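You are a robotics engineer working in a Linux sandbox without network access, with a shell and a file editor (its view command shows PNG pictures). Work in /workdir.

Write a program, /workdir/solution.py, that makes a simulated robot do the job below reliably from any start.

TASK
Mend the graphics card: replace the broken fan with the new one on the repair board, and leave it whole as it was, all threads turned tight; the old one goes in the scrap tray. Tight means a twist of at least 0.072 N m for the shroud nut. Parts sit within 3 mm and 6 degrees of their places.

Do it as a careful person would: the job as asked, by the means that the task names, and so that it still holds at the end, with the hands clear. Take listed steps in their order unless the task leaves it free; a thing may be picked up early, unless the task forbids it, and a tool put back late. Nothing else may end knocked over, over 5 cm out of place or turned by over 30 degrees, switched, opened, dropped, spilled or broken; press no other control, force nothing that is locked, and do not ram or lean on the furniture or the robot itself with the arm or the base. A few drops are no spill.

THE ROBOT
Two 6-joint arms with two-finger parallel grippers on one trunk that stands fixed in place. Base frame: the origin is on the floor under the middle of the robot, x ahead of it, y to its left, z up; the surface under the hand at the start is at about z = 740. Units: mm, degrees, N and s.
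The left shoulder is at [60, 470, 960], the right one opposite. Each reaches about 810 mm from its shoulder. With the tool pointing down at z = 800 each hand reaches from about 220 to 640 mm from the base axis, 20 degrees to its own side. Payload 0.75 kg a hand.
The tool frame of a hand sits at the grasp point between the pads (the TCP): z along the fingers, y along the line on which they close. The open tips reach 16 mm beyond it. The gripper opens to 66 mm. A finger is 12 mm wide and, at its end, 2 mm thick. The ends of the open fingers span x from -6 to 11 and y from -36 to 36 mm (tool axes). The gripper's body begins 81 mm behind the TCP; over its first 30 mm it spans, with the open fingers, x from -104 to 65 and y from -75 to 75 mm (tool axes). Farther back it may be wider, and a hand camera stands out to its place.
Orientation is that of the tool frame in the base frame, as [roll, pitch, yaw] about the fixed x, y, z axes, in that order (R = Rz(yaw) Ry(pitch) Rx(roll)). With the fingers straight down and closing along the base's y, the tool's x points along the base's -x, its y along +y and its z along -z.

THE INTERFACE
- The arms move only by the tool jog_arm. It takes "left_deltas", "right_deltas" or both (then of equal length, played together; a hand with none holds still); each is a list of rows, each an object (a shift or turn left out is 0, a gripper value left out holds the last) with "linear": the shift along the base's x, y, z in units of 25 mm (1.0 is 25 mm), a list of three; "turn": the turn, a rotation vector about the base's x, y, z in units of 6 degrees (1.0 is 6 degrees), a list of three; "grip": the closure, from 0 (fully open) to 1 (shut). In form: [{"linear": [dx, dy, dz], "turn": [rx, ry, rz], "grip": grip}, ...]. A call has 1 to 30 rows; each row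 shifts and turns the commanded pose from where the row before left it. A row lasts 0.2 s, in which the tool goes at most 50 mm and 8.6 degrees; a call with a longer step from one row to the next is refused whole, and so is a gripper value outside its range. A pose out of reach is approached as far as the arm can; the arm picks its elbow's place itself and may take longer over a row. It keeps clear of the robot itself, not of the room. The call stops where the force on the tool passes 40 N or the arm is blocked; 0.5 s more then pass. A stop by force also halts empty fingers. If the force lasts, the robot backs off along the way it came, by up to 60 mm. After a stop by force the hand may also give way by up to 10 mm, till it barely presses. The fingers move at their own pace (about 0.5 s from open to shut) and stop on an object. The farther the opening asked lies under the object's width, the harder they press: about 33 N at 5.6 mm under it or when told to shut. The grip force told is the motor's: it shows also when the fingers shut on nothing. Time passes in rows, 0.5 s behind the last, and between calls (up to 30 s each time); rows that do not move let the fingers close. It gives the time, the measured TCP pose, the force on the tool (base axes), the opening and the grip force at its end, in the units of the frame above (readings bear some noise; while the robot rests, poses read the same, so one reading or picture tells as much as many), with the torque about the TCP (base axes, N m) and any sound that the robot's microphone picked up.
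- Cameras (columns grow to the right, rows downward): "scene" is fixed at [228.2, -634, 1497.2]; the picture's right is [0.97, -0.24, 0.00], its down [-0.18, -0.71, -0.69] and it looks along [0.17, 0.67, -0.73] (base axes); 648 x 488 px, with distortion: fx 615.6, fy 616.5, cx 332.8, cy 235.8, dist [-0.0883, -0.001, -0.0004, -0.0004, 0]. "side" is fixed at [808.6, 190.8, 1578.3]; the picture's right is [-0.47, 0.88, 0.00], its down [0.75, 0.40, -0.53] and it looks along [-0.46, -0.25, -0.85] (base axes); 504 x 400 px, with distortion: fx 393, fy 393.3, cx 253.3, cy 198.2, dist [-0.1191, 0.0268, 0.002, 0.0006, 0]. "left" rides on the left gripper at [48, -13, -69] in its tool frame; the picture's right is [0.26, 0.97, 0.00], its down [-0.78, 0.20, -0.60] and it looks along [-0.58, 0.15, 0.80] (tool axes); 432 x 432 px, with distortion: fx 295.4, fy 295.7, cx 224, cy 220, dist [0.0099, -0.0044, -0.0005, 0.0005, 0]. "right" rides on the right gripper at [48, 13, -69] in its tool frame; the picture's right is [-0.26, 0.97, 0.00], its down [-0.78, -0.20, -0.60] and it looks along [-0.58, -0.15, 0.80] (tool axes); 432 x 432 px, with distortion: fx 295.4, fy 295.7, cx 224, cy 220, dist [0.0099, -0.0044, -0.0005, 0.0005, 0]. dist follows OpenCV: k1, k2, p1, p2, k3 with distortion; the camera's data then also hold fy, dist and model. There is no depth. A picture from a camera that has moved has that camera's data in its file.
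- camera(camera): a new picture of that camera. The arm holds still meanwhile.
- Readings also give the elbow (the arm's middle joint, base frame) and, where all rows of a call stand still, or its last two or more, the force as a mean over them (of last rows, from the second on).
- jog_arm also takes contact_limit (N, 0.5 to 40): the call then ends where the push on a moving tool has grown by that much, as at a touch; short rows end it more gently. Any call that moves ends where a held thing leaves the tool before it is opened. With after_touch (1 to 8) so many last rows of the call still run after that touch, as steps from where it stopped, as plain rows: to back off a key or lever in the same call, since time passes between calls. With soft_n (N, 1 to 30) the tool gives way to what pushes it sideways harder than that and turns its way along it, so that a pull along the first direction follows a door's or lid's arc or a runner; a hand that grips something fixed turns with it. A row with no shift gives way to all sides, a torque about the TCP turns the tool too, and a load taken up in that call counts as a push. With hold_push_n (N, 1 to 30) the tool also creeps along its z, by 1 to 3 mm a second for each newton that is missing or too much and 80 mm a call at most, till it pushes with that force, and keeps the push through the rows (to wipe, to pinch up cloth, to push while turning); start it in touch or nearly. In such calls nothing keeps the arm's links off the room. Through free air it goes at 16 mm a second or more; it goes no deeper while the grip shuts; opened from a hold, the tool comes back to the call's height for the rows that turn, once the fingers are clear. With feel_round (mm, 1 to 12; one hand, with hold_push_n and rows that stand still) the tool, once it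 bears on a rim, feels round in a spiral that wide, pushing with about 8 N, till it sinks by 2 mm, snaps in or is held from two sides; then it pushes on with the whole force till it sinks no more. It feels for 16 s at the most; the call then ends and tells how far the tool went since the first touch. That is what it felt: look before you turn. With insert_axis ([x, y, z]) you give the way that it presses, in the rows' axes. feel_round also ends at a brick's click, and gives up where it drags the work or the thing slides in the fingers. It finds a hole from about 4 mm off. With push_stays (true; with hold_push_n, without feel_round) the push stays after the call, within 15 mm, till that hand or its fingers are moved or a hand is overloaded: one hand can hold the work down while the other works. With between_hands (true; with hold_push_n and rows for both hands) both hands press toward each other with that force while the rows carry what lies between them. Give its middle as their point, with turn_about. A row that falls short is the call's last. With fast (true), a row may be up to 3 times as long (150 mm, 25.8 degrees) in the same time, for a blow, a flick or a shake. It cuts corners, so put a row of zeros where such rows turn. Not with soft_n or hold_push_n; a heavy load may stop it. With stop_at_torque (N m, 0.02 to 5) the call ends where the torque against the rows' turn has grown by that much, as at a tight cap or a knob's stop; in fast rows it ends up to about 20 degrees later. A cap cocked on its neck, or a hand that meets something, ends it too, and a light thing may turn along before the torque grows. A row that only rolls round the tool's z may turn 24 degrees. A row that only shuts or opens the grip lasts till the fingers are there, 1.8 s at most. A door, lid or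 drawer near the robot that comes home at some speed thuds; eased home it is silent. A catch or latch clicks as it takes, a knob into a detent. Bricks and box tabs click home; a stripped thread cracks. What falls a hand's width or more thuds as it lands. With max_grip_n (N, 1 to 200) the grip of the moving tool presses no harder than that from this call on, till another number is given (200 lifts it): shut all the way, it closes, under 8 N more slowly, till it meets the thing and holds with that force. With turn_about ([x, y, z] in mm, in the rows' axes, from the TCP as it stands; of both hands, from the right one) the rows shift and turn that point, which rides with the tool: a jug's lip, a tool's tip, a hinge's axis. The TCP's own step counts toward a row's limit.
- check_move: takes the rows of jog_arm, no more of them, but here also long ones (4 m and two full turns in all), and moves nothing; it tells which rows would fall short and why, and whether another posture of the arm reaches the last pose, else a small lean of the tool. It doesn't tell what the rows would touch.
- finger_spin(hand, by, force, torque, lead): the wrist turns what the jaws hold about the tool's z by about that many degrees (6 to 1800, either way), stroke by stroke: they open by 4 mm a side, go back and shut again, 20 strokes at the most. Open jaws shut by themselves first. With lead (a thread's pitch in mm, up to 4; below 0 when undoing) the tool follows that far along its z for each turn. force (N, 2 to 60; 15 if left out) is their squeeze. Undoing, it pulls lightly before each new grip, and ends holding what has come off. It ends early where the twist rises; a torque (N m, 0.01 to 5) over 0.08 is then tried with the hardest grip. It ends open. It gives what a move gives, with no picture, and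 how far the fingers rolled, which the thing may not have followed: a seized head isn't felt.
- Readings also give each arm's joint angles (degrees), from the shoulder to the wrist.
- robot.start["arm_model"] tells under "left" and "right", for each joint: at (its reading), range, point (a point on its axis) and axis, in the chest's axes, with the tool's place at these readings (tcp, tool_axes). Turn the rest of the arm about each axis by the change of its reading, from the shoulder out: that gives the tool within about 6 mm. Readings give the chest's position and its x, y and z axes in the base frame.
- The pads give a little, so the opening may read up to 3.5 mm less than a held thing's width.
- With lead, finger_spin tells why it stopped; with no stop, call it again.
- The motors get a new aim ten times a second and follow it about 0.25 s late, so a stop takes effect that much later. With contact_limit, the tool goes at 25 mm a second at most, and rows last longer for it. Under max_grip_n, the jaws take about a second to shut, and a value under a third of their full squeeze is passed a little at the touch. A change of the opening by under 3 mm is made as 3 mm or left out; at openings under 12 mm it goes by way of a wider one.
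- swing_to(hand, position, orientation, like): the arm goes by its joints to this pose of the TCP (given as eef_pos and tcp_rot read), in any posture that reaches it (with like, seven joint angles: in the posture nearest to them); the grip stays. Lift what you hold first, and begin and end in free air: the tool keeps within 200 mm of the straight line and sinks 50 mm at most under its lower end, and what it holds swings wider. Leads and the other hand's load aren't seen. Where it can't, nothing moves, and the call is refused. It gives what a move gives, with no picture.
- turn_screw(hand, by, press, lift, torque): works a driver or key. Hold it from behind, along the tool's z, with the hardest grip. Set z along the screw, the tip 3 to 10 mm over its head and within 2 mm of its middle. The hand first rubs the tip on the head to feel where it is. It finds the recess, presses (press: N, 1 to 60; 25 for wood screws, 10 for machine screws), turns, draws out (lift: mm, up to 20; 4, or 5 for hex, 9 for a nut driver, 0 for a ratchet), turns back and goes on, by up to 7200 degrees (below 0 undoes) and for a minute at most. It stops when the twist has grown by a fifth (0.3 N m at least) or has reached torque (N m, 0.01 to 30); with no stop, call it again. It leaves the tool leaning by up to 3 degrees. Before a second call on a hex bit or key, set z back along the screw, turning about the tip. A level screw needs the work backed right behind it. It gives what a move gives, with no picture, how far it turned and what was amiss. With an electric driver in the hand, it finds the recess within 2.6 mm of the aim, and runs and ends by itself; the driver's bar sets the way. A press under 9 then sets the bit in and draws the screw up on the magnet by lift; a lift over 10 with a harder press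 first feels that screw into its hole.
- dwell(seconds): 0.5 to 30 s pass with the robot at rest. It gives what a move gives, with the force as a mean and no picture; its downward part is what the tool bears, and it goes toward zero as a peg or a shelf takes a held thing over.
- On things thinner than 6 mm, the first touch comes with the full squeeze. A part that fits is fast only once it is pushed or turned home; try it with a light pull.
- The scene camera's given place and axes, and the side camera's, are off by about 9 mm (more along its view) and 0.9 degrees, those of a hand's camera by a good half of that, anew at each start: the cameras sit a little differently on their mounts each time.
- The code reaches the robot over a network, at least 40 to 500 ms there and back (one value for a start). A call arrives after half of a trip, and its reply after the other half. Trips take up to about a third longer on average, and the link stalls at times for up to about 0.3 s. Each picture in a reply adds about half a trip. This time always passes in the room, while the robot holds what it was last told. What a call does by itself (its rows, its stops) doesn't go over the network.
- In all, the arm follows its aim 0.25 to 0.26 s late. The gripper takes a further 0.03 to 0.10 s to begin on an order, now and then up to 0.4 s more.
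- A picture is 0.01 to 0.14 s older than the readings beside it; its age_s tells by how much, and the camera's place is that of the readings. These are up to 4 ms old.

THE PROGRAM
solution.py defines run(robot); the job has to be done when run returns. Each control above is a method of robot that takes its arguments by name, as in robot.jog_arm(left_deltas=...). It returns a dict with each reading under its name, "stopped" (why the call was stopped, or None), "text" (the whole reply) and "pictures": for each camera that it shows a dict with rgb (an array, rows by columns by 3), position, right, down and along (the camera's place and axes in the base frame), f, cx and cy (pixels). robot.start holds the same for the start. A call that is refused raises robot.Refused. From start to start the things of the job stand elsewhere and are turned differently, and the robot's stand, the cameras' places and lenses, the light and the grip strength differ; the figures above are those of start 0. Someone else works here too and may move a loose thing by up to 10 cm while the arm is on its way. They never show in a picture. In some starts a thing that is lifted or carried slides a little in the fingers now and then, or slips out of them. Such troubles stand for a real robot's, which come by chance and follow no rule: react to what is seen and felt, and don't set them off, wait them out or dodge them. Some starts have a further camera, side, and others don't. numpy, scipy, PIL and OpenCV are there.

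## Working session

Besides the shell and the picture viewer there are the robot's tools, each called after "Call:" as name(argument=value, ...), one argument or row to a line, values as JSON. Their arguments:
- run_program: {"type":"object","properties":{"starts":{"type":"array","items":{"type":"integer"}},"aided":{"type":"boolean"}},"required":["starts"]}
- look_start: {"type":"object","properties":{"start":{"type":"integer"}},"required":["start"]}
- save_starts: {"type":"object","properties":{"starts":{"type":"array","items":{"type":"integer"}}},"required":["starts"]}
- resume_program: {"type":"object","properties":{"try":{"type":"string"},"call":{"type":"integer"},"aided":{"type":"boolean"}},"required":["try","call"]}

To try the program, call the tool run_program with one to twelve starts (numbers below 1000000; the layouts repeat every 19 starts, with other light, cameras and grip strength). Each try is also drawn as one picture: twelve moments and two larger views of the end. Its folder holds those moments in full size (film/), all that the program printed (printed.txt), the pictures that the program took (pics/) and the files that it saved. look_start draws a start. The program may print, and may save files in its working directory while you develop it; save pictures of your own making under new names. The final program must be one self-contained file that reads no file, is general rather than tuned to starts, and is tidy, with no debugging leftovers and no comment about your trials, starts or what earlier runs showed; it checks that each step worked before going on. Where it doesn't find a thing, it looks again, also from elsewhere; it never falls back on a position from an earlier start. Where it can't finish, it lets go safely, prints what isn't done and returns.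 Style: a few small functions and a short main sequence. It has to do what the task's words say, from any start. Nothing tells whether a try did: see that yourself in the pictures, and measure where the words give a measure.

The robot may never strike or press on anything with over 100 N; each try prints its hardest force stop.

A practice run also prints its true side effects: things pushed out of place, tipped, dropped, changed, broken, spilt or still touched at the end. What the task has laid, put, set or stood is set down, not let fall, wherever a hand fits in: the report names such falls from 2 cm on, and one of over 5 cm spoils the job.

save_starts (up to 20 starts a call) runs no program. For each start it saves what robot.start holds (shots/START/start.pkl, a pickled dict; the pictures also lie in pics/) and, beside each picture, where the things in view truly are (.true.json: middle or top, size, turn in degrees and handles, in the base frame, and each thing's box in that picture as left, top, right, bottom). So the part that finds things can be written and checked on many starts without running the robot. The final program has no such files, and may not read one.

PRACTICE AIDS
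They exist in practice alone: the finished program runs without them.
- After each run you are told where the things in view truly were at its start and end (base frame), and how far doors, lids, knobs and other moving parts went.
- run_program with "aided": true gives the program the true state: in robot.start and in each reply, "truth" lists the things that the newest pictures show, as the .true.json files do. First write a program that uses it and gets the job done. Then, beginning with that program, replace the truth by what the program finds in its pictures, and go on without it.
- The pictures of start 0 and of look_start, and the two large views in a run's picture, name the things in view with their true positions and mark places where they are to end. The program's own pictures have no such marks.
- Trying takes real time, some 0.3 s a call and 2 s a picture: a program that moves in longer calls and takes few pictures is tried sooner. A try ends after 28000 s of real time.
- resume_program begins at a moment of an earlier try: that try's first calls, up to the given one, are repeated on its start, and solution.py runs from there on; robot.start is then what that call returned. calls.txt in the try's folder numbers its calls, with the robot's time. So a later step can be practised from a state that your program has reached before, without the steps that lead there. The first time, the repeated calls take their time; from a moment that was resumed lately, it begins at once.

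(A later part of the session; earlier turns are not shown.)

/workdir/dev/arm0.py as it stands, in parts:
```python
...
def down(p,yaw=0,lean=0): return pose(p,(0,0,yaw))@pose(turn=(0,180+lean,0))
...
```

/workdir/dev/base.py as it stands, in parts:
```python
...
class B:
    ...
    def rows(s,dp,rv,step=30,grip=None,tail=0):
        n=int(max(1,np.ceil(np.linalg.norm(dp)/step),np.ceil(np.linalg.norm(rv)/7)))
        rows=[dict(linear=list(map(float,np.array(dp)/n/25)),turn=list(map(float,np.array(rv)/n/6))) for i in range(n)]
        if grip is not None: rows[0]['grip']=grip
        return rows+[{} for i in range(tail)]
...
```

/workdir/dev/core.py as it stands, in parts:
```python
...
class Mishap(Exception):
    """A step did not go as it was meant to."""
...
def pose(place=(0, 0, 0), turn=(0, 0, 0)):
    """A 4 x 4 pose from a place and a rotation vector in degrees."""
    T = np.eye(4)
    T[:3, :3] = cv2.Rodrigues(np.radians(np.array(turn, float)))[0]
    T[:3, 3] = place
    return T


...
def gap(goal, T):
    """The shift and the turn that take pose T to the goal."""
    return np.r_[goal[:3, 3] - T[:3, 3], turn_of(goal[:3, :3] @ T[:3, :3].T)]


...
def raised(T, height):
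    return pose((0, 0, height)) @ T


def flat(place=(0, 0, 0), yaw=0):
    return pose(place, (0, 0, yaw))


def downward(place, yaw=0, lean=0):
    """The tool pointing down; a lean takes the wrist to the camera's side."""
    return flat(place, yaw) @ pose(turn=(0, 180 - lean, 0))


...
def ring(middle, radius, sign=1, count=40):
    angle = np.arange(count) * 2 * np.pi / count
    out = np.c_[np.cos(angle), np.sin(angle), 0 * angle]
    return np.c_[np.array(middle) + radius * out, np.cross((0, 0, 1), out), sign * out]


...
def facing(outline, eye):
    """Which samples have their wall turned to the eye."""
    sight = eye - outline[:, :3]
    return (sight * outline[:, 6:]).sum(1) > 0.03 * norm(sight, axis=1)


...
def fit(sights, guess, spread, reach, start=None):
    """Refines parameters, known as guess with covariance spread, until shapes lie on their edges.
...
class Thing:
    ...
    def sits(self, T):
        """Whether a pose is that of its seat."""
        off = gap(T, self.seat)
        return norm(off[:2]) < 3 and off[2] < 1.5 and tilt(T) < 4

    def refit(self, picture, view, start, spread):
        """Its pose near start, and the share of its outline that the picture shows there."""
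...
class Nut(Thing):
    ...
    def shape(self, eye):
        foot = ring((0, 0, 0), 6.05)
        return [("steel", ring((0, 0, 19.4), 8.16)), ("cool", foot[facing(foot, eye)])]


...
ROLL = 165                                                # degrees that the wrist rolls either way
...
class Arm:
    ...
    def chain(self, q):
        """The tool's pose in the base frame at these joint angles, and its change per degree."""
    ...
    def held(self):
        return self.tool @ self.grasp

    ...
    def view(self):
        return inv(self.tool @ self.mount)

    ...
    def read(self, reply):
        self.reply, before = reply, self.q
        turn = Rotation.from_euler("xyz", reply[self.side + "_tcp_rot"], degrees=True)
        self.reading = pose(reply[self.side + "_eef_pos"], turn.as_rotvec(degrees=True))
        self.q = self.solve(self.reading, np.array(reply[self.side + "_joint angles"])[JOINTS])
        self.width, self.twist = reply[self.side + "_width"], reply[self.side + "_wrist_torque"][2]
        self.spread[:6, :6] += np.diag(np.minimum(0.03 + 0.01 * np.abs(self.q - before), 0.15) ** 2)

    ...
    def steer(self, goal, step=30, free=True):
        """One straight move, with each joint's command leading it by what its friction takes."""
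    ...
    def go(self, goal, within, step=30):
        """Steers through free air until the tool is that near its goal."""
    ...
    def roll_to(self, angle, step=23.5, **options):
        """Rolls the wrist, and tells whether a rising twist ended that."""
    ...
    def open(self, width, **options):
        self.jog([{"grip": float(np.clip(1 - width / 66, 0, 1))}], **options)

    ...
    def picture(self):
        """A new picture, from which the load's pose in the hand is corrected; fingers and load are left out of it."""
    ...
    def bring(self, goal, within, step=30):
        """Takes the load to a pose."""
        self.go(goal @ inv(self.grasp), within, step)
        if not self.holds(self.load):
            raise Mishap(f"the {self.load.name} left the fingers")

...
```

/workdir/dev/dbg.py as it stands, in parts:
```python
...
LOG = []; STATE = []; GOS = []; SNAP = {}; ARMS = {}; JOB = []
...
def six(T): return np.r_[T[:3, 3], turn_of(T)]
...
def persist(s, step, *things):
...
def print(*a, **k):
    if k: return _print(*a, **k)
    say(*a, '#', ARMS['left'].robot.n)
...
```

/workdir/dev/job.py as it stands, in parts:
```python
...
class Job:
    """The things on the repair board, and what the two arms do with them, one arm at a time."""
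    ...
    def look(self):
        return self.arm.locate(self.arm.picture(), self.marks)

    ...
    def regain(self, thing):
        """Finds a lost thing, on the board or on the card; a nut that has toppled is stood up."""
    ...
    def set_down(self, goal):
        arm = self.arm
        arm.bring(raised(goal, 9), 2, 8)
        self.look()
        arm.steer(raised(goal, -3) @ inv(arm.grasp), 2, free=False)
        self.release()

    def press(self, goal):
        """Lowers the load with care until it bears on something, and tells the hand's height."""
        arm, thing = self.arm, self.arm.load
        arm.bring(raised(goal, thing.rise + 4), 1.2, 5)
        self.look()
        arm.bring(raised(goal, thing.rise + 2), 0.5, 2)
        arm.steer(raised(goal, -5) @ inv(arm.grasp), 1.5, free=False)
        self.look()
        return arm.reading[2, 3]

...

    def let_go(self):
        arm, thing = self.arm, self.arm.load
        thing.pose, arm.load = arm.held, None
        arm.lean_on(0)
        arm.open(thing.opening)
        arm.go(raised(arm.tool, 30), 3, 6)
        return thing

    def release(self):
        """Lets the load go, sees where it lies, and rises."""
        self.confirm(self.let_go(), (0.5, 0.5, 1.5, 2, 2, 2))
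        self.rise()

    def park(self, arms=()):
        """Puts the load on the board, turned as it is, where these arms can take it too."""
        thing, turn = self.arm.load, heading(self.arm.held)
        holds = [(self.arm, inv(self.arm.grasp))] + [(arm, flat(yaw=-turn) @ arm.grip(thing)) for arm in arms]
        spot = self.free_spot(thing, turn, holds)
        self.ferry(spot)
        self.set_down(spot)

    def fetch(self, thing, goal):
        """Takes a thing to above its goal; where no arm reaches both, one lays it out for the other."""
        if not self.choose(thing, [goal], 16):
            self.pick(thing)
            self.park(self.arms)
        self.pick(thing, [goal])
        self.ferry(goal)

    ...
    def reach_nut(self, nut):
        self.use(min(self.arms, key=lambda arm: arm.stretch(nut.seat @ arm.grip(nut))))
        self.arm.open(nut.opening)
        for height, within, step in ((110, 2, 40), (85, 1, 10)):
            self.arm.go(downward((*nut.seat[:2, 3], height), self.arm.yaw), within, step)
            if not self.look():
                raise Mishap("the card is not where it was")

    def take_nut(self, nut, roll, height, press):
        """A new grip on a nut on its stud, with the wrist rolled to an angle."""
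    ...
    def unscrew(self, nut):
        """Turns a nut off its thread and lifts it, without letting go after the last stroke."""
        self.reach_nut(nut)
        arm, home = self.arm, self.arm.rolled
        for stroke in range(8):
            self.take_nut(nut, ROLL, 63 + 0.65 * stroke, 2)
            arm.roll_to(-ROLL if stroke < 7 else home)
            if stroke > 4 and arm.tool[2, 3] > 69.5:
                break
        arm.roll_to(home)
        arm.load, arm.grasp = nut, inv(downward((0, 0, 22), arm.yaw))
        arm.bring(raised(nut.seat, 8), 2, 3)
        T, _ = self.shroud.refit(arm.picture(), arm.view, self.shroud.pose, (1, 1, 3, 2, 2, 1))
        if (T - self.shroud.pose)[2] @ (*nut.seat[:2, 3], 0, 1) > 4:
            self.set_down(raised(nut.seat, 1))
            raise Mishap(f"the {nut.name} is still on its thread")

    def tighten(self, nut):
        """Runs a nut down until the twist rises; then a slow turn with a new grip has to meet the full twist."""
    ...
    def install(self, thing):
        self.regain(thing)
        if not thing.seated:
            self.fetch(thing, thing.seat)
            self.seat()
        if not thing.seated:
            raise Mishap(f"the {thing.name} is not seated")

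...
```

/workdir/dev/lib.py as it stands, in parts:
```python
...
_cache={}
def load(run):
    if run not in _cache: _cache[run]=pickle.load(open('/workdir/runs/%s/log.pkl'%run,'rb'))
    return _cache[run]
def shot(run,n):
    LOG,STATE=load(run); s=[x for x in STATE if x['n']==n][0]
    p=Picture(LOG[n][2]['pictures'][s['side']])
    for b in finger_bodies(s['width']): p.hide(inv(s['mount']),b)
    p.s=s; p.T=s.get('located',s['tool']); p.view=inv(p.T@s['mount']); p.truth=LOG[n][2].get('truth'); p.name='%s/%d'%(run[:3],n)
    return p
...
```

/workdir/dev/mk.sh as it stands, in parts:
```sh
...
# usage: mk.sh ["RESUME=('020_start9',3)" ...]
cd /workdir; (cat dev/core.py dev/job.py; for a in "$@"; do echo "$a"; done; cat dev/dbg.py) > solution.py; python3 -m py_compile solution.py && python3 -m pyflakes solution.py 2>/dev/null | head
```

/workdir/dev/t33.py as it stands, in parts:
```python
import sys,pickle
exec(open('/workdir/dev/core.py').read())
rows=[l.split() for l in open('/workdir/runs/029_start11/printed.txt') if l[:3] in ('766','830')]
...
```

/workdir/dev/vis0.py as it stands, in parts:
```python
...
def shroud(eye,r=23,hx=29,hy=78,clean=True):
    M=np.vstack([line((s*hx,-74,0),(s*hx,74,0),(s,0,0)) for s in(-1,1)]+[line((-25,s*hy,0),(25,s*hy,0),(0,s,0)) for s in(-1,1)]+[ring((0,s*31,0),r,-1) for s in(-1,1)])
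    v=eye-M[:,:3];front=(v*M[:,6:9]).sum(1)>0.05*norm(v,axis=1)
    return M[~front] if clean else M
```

View /workdir/a.png

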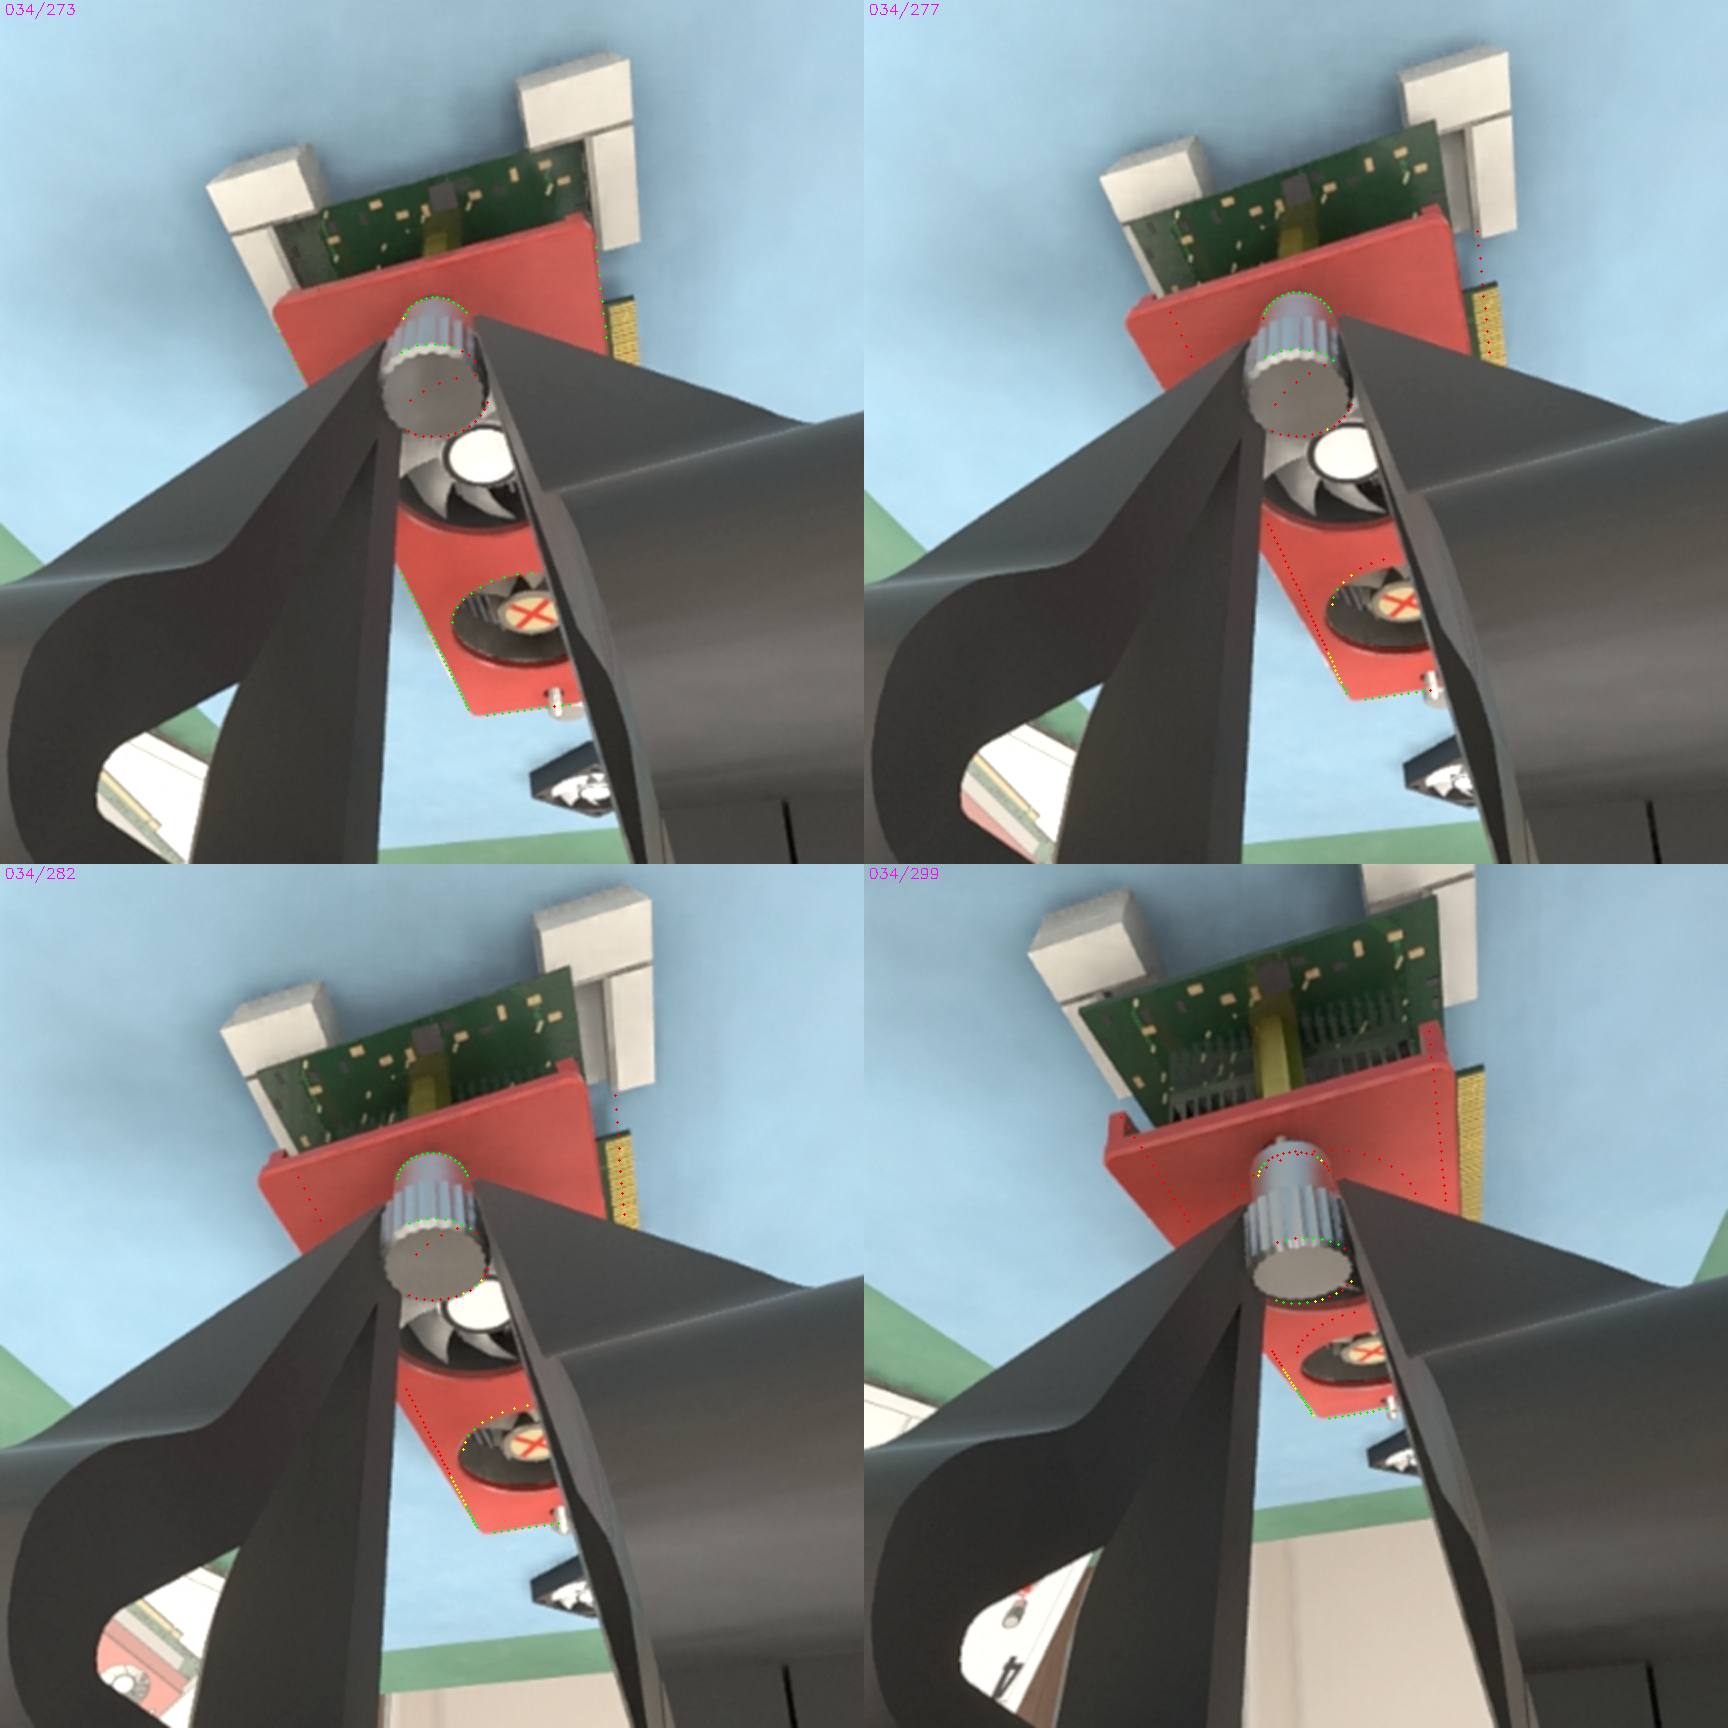

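```bash
cd /workdir; grep -l "still on its thread" runs/*/printed.txt; cat > dev/t43.py <<'EOF'
exec(open('/workdir/dev/lib.py').read())
import glob
nut=Nut('n'); rows=[]; ims=[]; DATA=[]
for d in sorted(glob.glob('/workdir/runs/034*')+glob.glob('/workdir/runs/033*')):
    run=d.split('/')[-1]; LOG,STATE=load(run)
    for s in STATE:
        if not(s['load'] and s['load'].endswith('t nut') and s.get('marks')==['shroud']): continue
        n=s['n']; T=s['located']@s['grasp']
        if norm(np.abs(T[:2,3])-(0,69))>2.5 or T[2,3]>47: continue
        tr=LOG[n][2]['truth']; last=[LOG[m][2] for m in range(n-1,n-4,-1) if s['side']+'_eef_pos' in LOG[m][2]][0][s['side']+'_eef_pos']
        nuts=[t for t in tr if t['name']=='shroud nut' and 'centre' in t]; t=min(nuts,key=lambda t:norm(np.array(t['centre'])-last))
        sh=[t for t in tr if t['name']=='fan shroud'][0]
        if t['tilt']>0 or t['centre'][2]!=803 or sh['tilt']>0: continue
        p=shot(run,n); sg=1 if s['side']=='left' else -1
        true=flat((0,69*np.sign(T[1,3]),45))
        x,_,h,sh_=fit([(p,lambda x:p.view@true@pose(x[:3],x[3:]),nut.shape)],np.zeros(6),np.diag([2,2,2,8,8,1])**2,5)
        g=gap(T,true); m=np.array([sg,sg,1,sg,sg,1])
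        rows.append(np.r_[g[:5]*m[:5],x[:5]*m[:5],sh_]); DATA.append((run,n,true,sg))
        print(run,n,s['side'][0],'belief',(g*m)[:5],'ML',(x*m)[:5],'%.2f'%sh_,'grasp',s['grasp'][:3,3])
    _cache.clear()
R=np.array(rows); print(R.mean(0)); print(R.std(0)); pickle.dump(DATA,open('dev/capt.pkl','wb'))
EOF
python3 dev/t43.py
```

```text
033_start100 432 l belief [-0.36  0.33 -0.61 -0.16 -0.15] ML [-0.45  0.89 -0.35  1.46  0.16] 0.48 grasp [ 0.84  0.04 19.69]
033_start100 545 r belief [-0.04 -0.49 -0.75 -0.3   0.11] ML [ 0.26  0.71  1.03  1.74 -0.04] 0.62 grasp [ 0.98  0.04 20.22]
033_start102 413 l belief [ 0.33  0.32 -0.61 -0.03  0.04] ML [ 0.36  0.74 -0.42  1.86 -0.49] 0.50 grasp [ 0.79 -0.07 20.62]
033_start102 542 l belief [ 1.41 -0.27  0.22 -0.53  0.03] ML [ 0.51 -0.55  0.69  0.91  4.81] 0.21 grasp [ 2.98 -0.02 22.35]
033_start110 404 l belief [ 0.5  -1.73 -2.69 -0.13 -0.42] ML [-0.4   0.82  1.33  1.46 -0.11] 0.58 grasp [-1.6   0.14 17.54]
033_start112 404 l belief [ 0.62 -0.78 -0.83 -0.22 -0.21] ML [-0.2   0.79  0.72  1.45  0.41] 0.55 grasp [ 0.58  0.64 19.22]
033_start113 407 l belief [-0.66 -0.85 -1.06 -0.04  0.21] ML [-0.45  0.22 -0.09  2.24  0.61] 0.44 grasp [ 1.1  -0.19 18.81]
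033_start113 517 l belief [ 1.33 -1.02 -0.8  -0.38 -0.25] ML [ 0.6  -0.18  0.3   0.86  1.36] 0.47 grasp [ 0.76  0.37 21.86]
033_start114 844 l belief [-1.17 -1.4  -1.54 -0.19  0.09] ML [-1.    0.02  0.55  1.77  0.53] 0.40 grasp [ 0.93 -0.16 21.13]
033_start114 965 r belief [ 0.51 -0.67 -1.48 -0.3   0.07] ML [ 0.66  0.5  -0.54  1.77 -0.45] 0.52 grasp [ 0.22 -0.1  20.27]
033_start115 446 l belief [ 0.03 -1.41 -1.43  0.02 -0.03] ML [-0.62 -0.61  0.25  2.71  1.51] 0.44 grasp [ 1.03  0.08 20.34]
033_start116 401 r belief [-0.76  0.39 -1.18 -0.36  0.05] ML [-1.13  1.14 -0.49  1.57  1.14] 0.60 grasp [ 1.34 -0.22 18.94]
033_start117 627 l belief [-0.37 -2.27 -0.9  -0.35 -0.01] ML [-0.55 -0.92  0.74  2.05  0.47] 0.48 grasp [ 1.95 -0.04 21.8 ]
033_start117 753 r belief [0.65 0.35 0.27 0.1  0.  ] ML [ 0.34  0.48 -0.27  2.35 -0.38] 0.69 grasp [ 0.16 -0.12 17.61]
033_start118 446 l belief [ 0.13 -0.88 -1.23 -0.17 -0.06] ML [-0.43  0.28 -0.24  2.22  1.35] 0.45 grasp [ 1.72 -0.04 20.54]
033_start118 564 l belief [ 1.18 -1.79  0.42 -0.36 -0.29] ML [ 0.52 -1.05  0.69  1.9   1.8 ] 0.47 grasp [-0.23  0.38 21.98]
033_start4 404 l belief [ 0.2  -0.63 -1.48  0.09  0.02] ML [ 0.03  0.23 -0.21  1.19  0.23] 0.49 grasp [ 0.37 -0.06 20.64]
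034_start11 254 r belief [ 0.3  -0.46 -1.05 -0.13  0.29] ML [ 0.54  0.14 -0.14  1.71  0.44] 0.49 grasp [ 3.77 -0.19 24.66]
034_start11 286 r belief [-0.17 -0.93 -1.06 -0.35  0.13] ML [ 0.33 -0.06  0.01  2.16 -0.79] 0.49 grasp [ 4.05 -0.15 24.56]
034_start11 342 l belief [ 0.55 -0.25 -1.14 -0.05  0.07] ML [ 0.27  1.33  0.95  1.54 -0.18] 0.50 grasp [ 2.97  0.2  21.69]
034_start11 356 l belief [ 0.88 -0.69 -1.2  -0.29  0.06] ML [0.48 0.72 0.38 1.88 0.2 ] 0.52 grasp [ 3.73  0.37 21.9 ]
034_start11 372 l belief [ 0.98  0.18 -0.58  0.04 -0.14] ML [0.39 0.89 0.05 2.   1.31] 0.63 grasp [ 4.54  0.25 21.33]
034_start11 414 l belief [-0.2  -0.5  -4.13 -0.35 -0.13] ML [-0.59 -0.3  -0.08  1.99  0.25] 0.48 grasp [ 4.01  0.26 22.37]
034_start110 262 r belief [ 0.57 -0.42 -0.29  0.06  0.03] ML [ 0.55 -0.11 -0.06  1.89 -0.31] 0.53 grasp [ 5.13  0.03 23.11]
034_start110 280 r belief [ 0.63 -0.31 -0.18 -0.23  0.03] ML [ 0.6   0.18  0.05  1.78 -0.36] 0.59 grasp [ 5.81 -0.02 23.  ]
034_start110 296 r belief [ 0.52 -0.27  0.02  0.18  0.12] ML [ 0.54 -0.04 -0.04  1.69 -0.57] 0.66 grasp [ 6.78  0.05 22.66]
034_start110 348 l belief [ 0.78  0.6  -0.    0.1  -0.19] ML [ 0.62  0.86 -0.35  2.07  0.73] 0.49 grasp [ 3.86  0.07 21.69]
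034_start114 263 r belief [ 0.76  0.43  0.15 -0.05 -0.21] ML [ 0.42  0.45 -0.23  1.51 -0.12] 0.65 grasp [ 3.4   0.11 22.86]
034_start114 296 r belief [ 0.75  0.59  0.26  0.05 -0.19] ML [ 0.63  0.62 -0.31  1.73 -0.21] 0.66 grasp [ 4.44 -0.05 22.3 ]
034_start114 348 l belief [ 0.84 -0.36 -1.33 -0.15 -0.29] ML [ 0.73 -0.14  0.41  1.86  0.02] 0.53 grasp [ 4.71 -0.13 23.27]
034_start115 267 r belief [ 0.58 -0.3   0.14 -0.06 -0.17] ML [ 0.52 -0.07  0.02  1.66 -0.17] 0.65 grasp [ 4.34 -0.13 21.38]
034_start115 283 r belief [ 0.55 -0.05  0.4  -0.06  0.06] ML [ 0.7   0.36  0.64  1.31 -0.55] 0.72 grasp [ 5.27 -0.03 21.03]
034_start115 302 r belief [ 0.71  0.34  0.84  0.25 -0.27] ML [ 0.59 -0.05 -0.15  1.64 -0.75] 0.67 grasp [ 6.16  0.09 20.45]
034_start115 362 l belief [-0.31  0.02 -0.28 -0.17  0.15] ML [-0.32  0.52 -0.32  2.28  0.3 ] 0.47 grasp [ 3.85  0.25 22.32]
034_start115 375 l belief [ 0.24 -0.29 -0.2  -0.33 -0.16] ML [-0.09  0.37  0.03  2.18  0.83] 0.57 grasp [ 4.86  0.26 22.21]
034_start115 436 l belief [ 0.76 -1.12 -1.01 -0.1  -0.69] ML [ 0.56 -0.28  0.31  1.95  0.34] 0.55 grasp [ 4.46 -0.07 22.07]
034_start115 510 l belief [ 0.32 -0.1  -1.99 -0.8  -0.38] ML [-0.17  1.74 -0.1   2.32  0.8 ] 0.55 grasp [ 4.44  0.21 23.6 ]
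034_start117 266 r belief [-0.1   0.06 -0.04  0.1   0.13] ML [-0.26  0.32 -0.13  1.69  0.15] 0.69 grasp [ 3.81  0.06 24.9 ]
034_start117 283 r belief [ 0.01 -0.02 -0.04  0.29 -0.1 ] ML [ 0.11  0.32 -0.03  1.74 -0.29] 0.70 grasp [ 4.48  0.09 24.73]
034_start117 411 l belief [-0.4  -0.28 -1.16  0.02  0.16] ML [-0.59  0.23 -0.41  2.35  0.29] 0.56 grasp [ 5.24  0.26 23.62]
034_start117 428 l belief [-0.48 -0.48 -0.55 -0.09  0.16] ML [-0.59  0.58  0.23  1.94  0.24] 0.61 grasp [ 5.97  0.18 22.93]
034_start118 292 l belief [ 0.56  0.28  0.88  0.13 -0.01] ML [ 0.7  -0.22  0.02  0.68 -0.38] 0.46 grasp [ 6.45  0.34 22.77]
034_start118 311 l belief [0.27 0.05 0.81 0.12 0.16] ML [ 0.53 -0.43  0.05  0.77 -0.34] 0.50 grasp [ 6.84  0.3  22.49]
[ 0.31 -0.4  -0.66 -0.12 -0.05  0.12  0.27  0.1   1.76  0.32  0.54]
[0.56 0.66 0.94 0.22 0.19 0.52 0.57 0.44 0.43 0.94 0.1 ]
```

```bash
cd /workdir; cat > dev/t44.py <<'EOF'
exec(open('/workdir/dev/lib.py').read())
DATA=pickle.load(open('dev/capt.pkl','rb')); P=[]
for run,n,true,sg in DATA:
    if P and P[-1][3]!=run: _cache.clear()
    P.append((shot(run,n),true,sg,run))
def mk(rf,zf,rt,zt):
    def shape(eye):
        foot=ring((0,0,zf),rf); return [("steel", ring((0, 0, zt), rt)), ("cool", foot[facing(foot, eye)])]
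    return shape
def ev(par,spread=(2,2,2,8,8,1)):
    R=[]
    for p,true,sg,run in P:
        x,_,h,s=fit([(p,lambda x:p.view@true@pose(x[:3],x[3:]),mk(*par))],np.zeros(6),np.diag(spread)**2,5)
        R.append(np.r_[x[:5]*(sg,sg,1,sg,sg),s])
    R=np.array(R); return R.mean(0),R.std(0)
for par in [(6.05,0,8.16,19.4),(6.6,0,8.16,19.4),(6.05,0.8,8.16,19.4),(6.05,0.4,8.16,19.0),(6.3,0,8.16,19.0),(6.05,0.4,8.16,19.8),(6.05,0,8.16,18.6)]:
    print(par,*ev(par))
EOF
python3 dev/t44.py
```

```text
(6.05, 0, 8.16, 19.4) [0.12 0.27 0.1  1.76 0.32 0.54] [0.52 0.57 0.44 0.43 0.94 0.1 ]
(6.6, 0, 8.16, 19.4) [ 0.15 -0.32  0.1   0.41  0.25  0.53] [0.5  0.47 0.33 0.42 0.92 0.09]
(6.05, 0.8, 8.16, 19.4) [ 0.08  0.62 -0.1   2.89  0.38  0.52] [0.59 0.68 0.49 0.78 1.17 0.1 ]
(6.05, 0.4, 8.16, 19.0) [0.12 0.43 0.01 2.86 0.26 0.52] [0.54 0.66 0.56 1.   1.16 0.1 ]
(6.3, 0, 8.16, 19.0) [0.12 0.05 0.19 1.75 0.33 0.53] [0.53 0.59 0.48 0.47 1.01 0.09]
(6.05, 0.4, 8.16, 19.8) [ 0.11  0.41 -0.05  1.68  0.33  0.54] [0.54 0.55 0.4  0.41 0.96 0.1 ]
(6.05, 0, 8.16, 18.6) [0.12 0.29 0.16 2.98 0.27 0.52] [0.54 0.69 0.56 1.05 1.12 0.1 ]
```

```bash
cd /workdir; sed -i 's/^for par in .*/for par in [(6.35,0,8.16,20),(6.4,0,8.16,20),(6.4,0,8.1,20),(6.4,0,8.2,20),(6.2,-0.3,8.16,20),(6.4,0,8.16,20.3)]:/' dev/t44.py; python3 dev/t44.py
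```

```text
(6.35, 0, 8.16, 20) [ 0.15 -0.14 -0.09  0.21  0.23  0.54] [0.46 0.45 0.39 0.5  0.98 0.09]
(6.4, 0, 8.16, 20) [ 0.16 -0.17 -0.07  0.11  0.21  0.53] [0.47 0.46 0.41 0.6  0.99 0.09]
(6.4, 0, 8.1, 20) [ 0.15 -0.19 -0.05 -0.1   0.19  0.54] [0.46 0.45 0.39 0.5  0.91 0.1 ]
(6.4, 0, 8.2, 20) [ 0.16 -0.16 -0.09  0.24  0.23  0.54] [0.48 0.47 0.45 0.67 1.05 0.09]
(6.2, -0.3, 8.16, 20) [ 0.16 -0.14 -0.09  0.21  0.24  0.54] [0.46 0.45 0.4  0.5  0.96 0.1 ]
(6.4, 0, 8.16, 20.3) [ 0.17 -0.21 -0.15 -0.26  0.15  0.54] [0.47 0.51 0.5  0.82 1.03 0.09]
```

```bash
cd /workdir; python3 - <<'EOF'
def rep(s,a,b):
    assert s.count(a)==1,(a,s.count(a)); return s.replace(a,b)
c=open('dev/core.py').read()
c=rep(c,'''        foot = ring((0, 0, 0), 6.05)
        return [("steel", ring((0, 0, 19.4), 8.16)),''','''        foot = ring((0, 0, 0), 6.35)
        return [("steel", ring((0, 0, 20), 8.16)),''')
open('dev/core.py','w').write(c)
j=open('dev/job.py').read()
j=rep(j,j[j.index("    def press(self, goal):"):j.index("    def let_go(self):")],'''    def hover(self, goal):
        """Brings the load with care to just above where it meets its pins or studs."""
        arm = self.arm
        arm.bring(raised(goal, arm.load.rise + 4), 1.2, 5)
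        self.look()
        arm.bring(raised(goal, arm.load.rise + 2), 0.5, 2)

    def press(self, goal, depth):
        """Lowers the load until it bears on something, and tells the hand's height."""
        self.arm.steer(raised(goal, -depth) @ inv(self.arm.grasp), 1.5, free=False)
        self.look()
        return self.arm.reading[2, 3]

    def seat(self, thing):
        for _ in range(4):
            self.hover(thing.seat)
            self.press(thing.seat, 5)
            if thing.sits(self.arm.held):
                return self.release()
        raise Mishap(f"the {thing.name} does not go home")

''')
j=rep(j,'''        arm.steer(raised(goal, -3) @ inv(arm.grasp), 2, free=False)
        self.release()
''','''        arm.steer(raised(goal, -3) @ inv(arm.grasp), 2, free=False)
        self.release()
''')
j=rep(j,'''        arm.bring(raised(nut.seat, 8), 2, 3)
        T, _ = self.shroud.refit(arm.picture(), arm.view, self.shroud.pose, (1, 1, 3, 2, 2, 1))
        if (T - self.shroud.pose)[2] @ (*nut.seat[:2, 3], 0, 1) > 4:
            self.set_down(raised(nut.seat, 1))
            raise Mishap(f"the {nut.name} is still on its thread")
''','''        self.lift_off(nut)

    def lift_off(self, nut):
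        """Lifts a nut straight up from its stud; if the card comes along, both go back down."""
        arm, start = self.arm, self.arm.tool
        for height in (4, 9):
            arm.go(raised(start, height), 1, 2)
            T, _ = self.shroud.refit(arm.picture(), arm.view, self.shroud.pose, (1, 1, 3, 2, 2, 1))
            if (T - self.shroud.pose)[2] @ (*nut.seat[:2, 3], 0, 1) > 2.5:
                arm.steer(raised(start, -4), 1.5, free=False)
                self.release()
                raise Mishap(f"the {nut.name} hangs on its thread")

    def start_nut(self, nut):
        """Feels how high the nut stands on top of its stud, then dabs around the middle until it sinks onto it."""
        arm, aside = self.arm, flat((4, 0, 0)) @ nut.seat
        self.hover(aside)
        height = self.press(aside, 2.5)
        top = flat((*nut.seat[:2, 3], np.clip(arm.held[2, 3], 46.5, 50)))
        self.hover(nut.seat)
        for dab in range(12):
            goal = top @ flat(0.6 * dab ** 0.5 * np.array([np.cos(2.4 * dab), np.sin(2.4 * dab), 0]))
            if dab:
                arm.steer(raised(goal, -0.5) @ inv(arm.grasp), 1, free=False)
            before, height = height, self.press(goal, 4.5)
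            if height < before - 1.7 and nut.sits(arm.held):
                return self.release()
        self.lift_off(nut)
        raise Mishap(f"the {nut.name} does not find its thread")
''')
j=rep(j,'''            self.fetch(thing, thing.seat)
            self.seat()
''','''            self.fetch(thing, thing.seat)
            (self.start_nut if thing in self.nuts else self.seat)(thing)
''')
open('dev/job.py','w').write(j)
EOF
grep -h -o "([0-9]*, -\?[0-9]*, 80[3-5], -\?[0-9]*, [4-6])" runs/0[123]*/log.txt | sort | uniq -c | head -20
cat > dev/exp9.py <<'EOF'
RESUME=('034_start11',0,4)
def AFTER(job):
    A=job.arm=job.arms[1]; s=[x for x in pickle.load(open('/workdir/runs/034_start11/log.pkl','rb'))[1] if x['n']==273][0]
    A.read(A.robot.now); A.errors,A.spread,A.grasp,A.load=s['errors'],s['spread'],s['grasp'],job.nuts[1]
    A.command,A.halted=A.chain(A.q+A.sag)[0],True
def run(robot):
    job=Job(robot)
    def test():
        job.look(); job.release()
        try: job.tighten(job.nuts[1])
        except Mishap as m:
            print(m); job.unscrew(job.nuts[1]); job.start_nut(job.nuts[1]); job.tighten(job.nuts[1])
    def once():
        try: test()
        except Mishap as m: print(m)
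    job.persist(once)
EOF
cat dev/core.py dev/job.py dev/exp9.py dev/dbg.py > solution.py; python3 -m py_compile solution.py; sed -n 270,275p runs/034_start11/calls.txt | cut -c1-150
```

```text
      2 (293, -98, 804, -106, 5)
      2 (393, 3, 804, 165, 6)
      2 (442, 42, 804, -164, 5)
      2 (443, -97, 804, -110, 6)
270 358.4 s camera
271 359.6 s jog_arm
272 361.6 s jog_arm
273 361.6 s camera
274 363.1 s jog_arm
275 363.2 s camera
```

Call:
resume_program(
  try="034_start11",
  call=272,
  aided=true,
)

```text
start 11: the program ran to its end; ended at 517 s after 82 calls; force stops 0; side effects: none; picture: runs/035_start11/film.png
truly, at the start (base frame, mm): fan shroud middle [293.0, -28.0, 783.0], turned -90.0 degrees; fan middle [336.0, 174.0, 754.0], turned -84.0 degrees; fan middle [293.0, -59.0, 780.0], turned -90.0 degrees; shroud nut middle [293.0, 41.0, 799.0], turned -90.0 degrees; shroud nut middle [293.0, -97.0, 799.0], turned -90.0 degrees; broken fan middle [293.0, 3.0, 780.0], turned -90.0 degrees; scrap tray top [353.0, -263.0, 752.0], turned -90.0 degrees; scrap tray middle [353.0, -263.0, 760.0], turned -90.0 degrees; graphics card middle [289.0, -27.0, 777.0], turned -90.0 degrees; repair board middle [313.0, -28.0, 752.0], turned -90.0 degrees; graphics card leaflet middle [613.0, -99.0, 873.0], turned -85.0 degrees
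truly, at the end (base frame, mm): fan shroud middle [294.0, -29.0, 783.0], turned -90.0 degrees; fan middle [336.0, 174.0, 754.0], turned -84.0 degrees; fan middle [294.0, -59.0, 780.0], turned -90.0 degrees; shroud nut middle [339.0, 97.0, 758.0], turned -170.0 degrees; shroud nut middle [293.0, -97.0, 799.0], turned -179.0 degrees; broken fan middle [294.0, 2.0, 780.0], turned -90.0 degrees; scrap tray top [353.0, -263.0, 752.0], turned -90.0 degrees; graphics card middle [289.0, -27.0, 777.0], turned -90.0 degrees; repair board middle [313.0, -28.0, 752.0], turned -90.0 degrees; scrap tray middle [353.0, -263.0, 760.0], turned -90.0 degrees; graphics card leaflet middle [613.0, -99.0, 873.0], turned -85.0 degrees
```

```bash
cd /workdir; cut -c1-200 runs/035_start11/log.txt; grep -H "804, -\?[0-9]*, [4-6])" runs/0[123][0-3]*/log.txt runs/02*/log.txt | cut -c1-220 | sort -u | head
```

```text
STEP 0 once # 222 t 0 cpu 1
  held  right nut # 223 0.35 by [ 0.13  0.98  0.3   4.34 -0.18 -0.01] [(339, 97, 758, -170, 0), (293, -98, 804, -106, 5)]
  locate right # 223 True 62 1.00 1 jump [ 0.25  0.    0.26  0.03 -0.   -0.03]
  locate right # 228 True 102 0.95 1 jump [-0.32  0.49 -0.16  0.    0.06  0.04]
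  refit right nut # 228 0.47 by [-0.12 -0.04  0.01 -1.01 -0.14 -0.  ] at [ -0.41 -68.22  44.53] [(339, 97, 758, -170, 0), (293, -97, 803, -106, 0)]
  locate right # 235 True 108 0.96 1 jump [ 0.01 -0.2  -0.44 -0.04  0.02  0.01]
  locate right # 237 True 99 0.95 1 jump [ 0.28  0.34  0.23  0.05 -0.01  0.03]
rolled right # 245 tool [ -0.85 -68.47  67.49] roll 132.8 w 14.8 z 814.1 F [2.6, 3.1, -1.0] -0.05 [(339, 97, 758, -170, 0), (292, -97, 803, -43, 0)]
rolled right # 252 tool [ -0.73 -68.18  66.58] roll 132.5 w 14.4 z 813.2 F [0.7, 2.6, 0.2] 0.08 [(339, 97, 758, -170, 0), (293, -97, 803, 20, 0)]
rolled right # 259 tool [ -0.93 -68.06  66.4 ] roll 132.7 w 14.4 z 813.0 F [1.3, 2.8, -0.1] 0.06 [(339, 97, 758, -170, 0), (292, -97, 802, 83, 0)]
rolled right # 267 tool [ -0.24 -69.61  63.35] roll 132.4 w 14.4 z 809.9 F [0.5, 0.9, -1.5] 0.13 [(339, 97, 758, -170, 0), (293, -97, 802, 149, 0)]
rolled right # 274 tool [ -0.62 -68.17  65.98] roll 132.7 w 14.4 z 812.6 F [2.3, 4.2, 1.4] 0.06 [(339, 97, 758, -170, 0), (293, -98, 801, -148, 0)]
rolled right # 282 tool [ -0.64 -68.94  64.13] roll 132.5 w 14.4 z 810.7 F [-0.6, 1.0, -0.3] 0.09 [(339, 97, 758, -170, 0), (293, -98, 800, -85, 0)]
rolled right # 289 tool [ -0.75 -69.01  63.16] roll 133.1 w 14.4 z 809.7 F [0.7, 0.9, 1.9] 0.05 [(339, 97, 758, -170, 0), (292, -98, 800, -24, 0)]
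  # 296 jog_arm {'stop_at_torque': 0.08000000000000002} ['stopped in row 20 (right hand): the torque grew by the amount asked; the commanded pose is now the measured one']
rolled right # 296 tool [ -2.65 -69.93  62.38] roll 26.8 w 14.4 z 808.9 F [-0.5, -1.4, 4.5] -0.07 [(339, 97, 758, -170, 0), (293, -97, 799, -179, 0)]
  # 299 jog_arm {'stop_at_torque': 0.1} ['stopped in row 10 (right hand): the torque grew by the amount asked; the commanded pose is now the measured one']
rolled right # 299 tool [ -4.85 -70.04  62.1 ] roll 41.8 w 13.7 z 808.6 F [0.6, -0.9, 4.6] -0.05 [(339, 97, 758, -170, 0), (293, -97, 799, -179, 0)]
  locate right # 304 True 114 0.96 1 jump [-0.55  0.51 -0.05  0.02  0.03  0.23]
  refit right nut # 304 0.53 by [ 0.03  0.09 -2.25 -0.1   0.06  0.  ] at [ -0.38 -68.    42.3 ] [(339, 97, 758, -170, 0), (293, -97, 799, -179, 0)]
real 172 cpu 1.2
runs/021_start0/log.txt:  held  right nut # 493 0.71 by [ 0.05  0.6  -0.46  4.72  0.29  0.02] [(443, 41, 799, 171, 0), (443, -97, 804, -110, 6)]
runs/021_start0/log.txt:pressed right # 492 load [  0.67 -69.86  45.12   0.06   0.05  -0.1 ] roll -47.9 w 14.6 F [-0.9, -1.9, 5.4] 0.0 [(443, 41, 799, 171, 0), (443, -97, 804, -110, 6)]
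runs/033_start4/log.txt:  held  right nut # 522 0.34 by [ 0.03 -0.13  0.01 -0.12  0.08 -0.  ] [(393, 141, 799, 152, 0), (393, 3, 804, 165, 6)]
runs/033_start4/log.txt:pressed left # 521 load [  0.85 -69.95  46.12  -0.23  -0.34  -0.13] roll 38.1 w 14.5 z 818.0 F [-2.4, 2.3, 6.9] -0.02 [(393, 141, 799, 152, 0), (393, 3, 804, 165, 6)]
```

```bash
cd /workdir; cat > dev/exp8.py <<'EOF'
RES=[]; PR=[]
def truez(job):
    A=job.arm; r=A.robot.last; p=np.array(A.reading[:3,3])
    nuts=[t for t in r.get('truth',[]) if t['name']=='shroud nut' and 'centre' in t]
    t=min(nuts,key=lambda t:norm(np.array(t['centre'])-p)); sh=[t for t in r['truth'] if t['name']=='fan shroud'][0]
    return dict(z=t['centre'][2],tilt=t['tilt'],c=t['centre'],held=six(A.held),rz=A.reading[2,3],w=A.width,n=A.robot.n,grasp=A.grasp[:3,3].copy(),F=A.reply[A.side+'_ft_force'],card=sh['tilt'],sh=sh['centre'])
_press=Job.press
def press(s,goal,depth):
    r=_press(s,goal,depth); PR.append(truez(s)); return r
Job.press=press
def trial(job,nut,bias):
    job.regain(nut); seat=nut.seat
    if not nut.seated:
        job.fetch(nut,nut.seat); PR.clear(); nut.seat=flat((*bias,0))@seat; ok=False
        try: job.start_nut(nut); ok=True
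        finally:
            nut.seat=seat; RES.append((nut.name,bias,ok,list(PR))); pickle.dump(RES,open('res.pkl','wb'))
    job.reach_nut(nut); arm=job.arm; home=arm.rolled
    job.take_nut(nut,min(home+90,ROLL),67,2); arm.roll_to(home)
    arm.load, arm.grasp = nut, inv(downward((0, 0, 22), arm.yaw))
    job.lift_off(nut); job.park()
def run(robot):
    job = Job(robot); left, right = job.nuts
    for step,*things in [(job.prepare,), (job.survey,), (job.take_off, left), (job.take_off, right)]:
        if not job.persist(step,*things): return
    for nut,bias in ((right,(0,0)),(left,(0,0)),(left,(0,1.5)),(right,(0,1.5)),(right,(-1.5,0)),(left,(1.1,-1.1))):
        def T(nut): trial(job,nut,bias)
        if not job.persist(T,nut): return
    job.persist(job.withdraw)
EOF
cat > dev/t41.py <<'EOF'
import pickle,glob,sys,numpy as np
np.set_printoptions(precision=1,suppress=True,linewidth=200)
for f in sorted(glob.glob('/workdir/runs/%s*/res.pkl'%sys.argv[1])):
    print(f.split('/')[-2])
    for name,bias,ok,P in pickle.load(open(f,'rb')):
        print(' ',name[:1],bias,'OK' if ok else 'FAIL','#',P[0]['n'] if P else '','top %.1f'%P[0]['held'][2] if P else '',' '.join('[%d/%d%s %.1f,%.1f s%.1f]'%(p['z'],p['tilt'],'C%d'%p['card'] if p['card'] else '',p['held'][0],abs(p['held'][1])-69,q['rz']-p['rz']) for q,p in zip(P[:1]+P,P)))
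EOF
cat dev/core.py dev/job.py dev/exp8.py dev/dbg.py > solution.py; python3 -m py_compile solution.py
```

```text
(no output)
```

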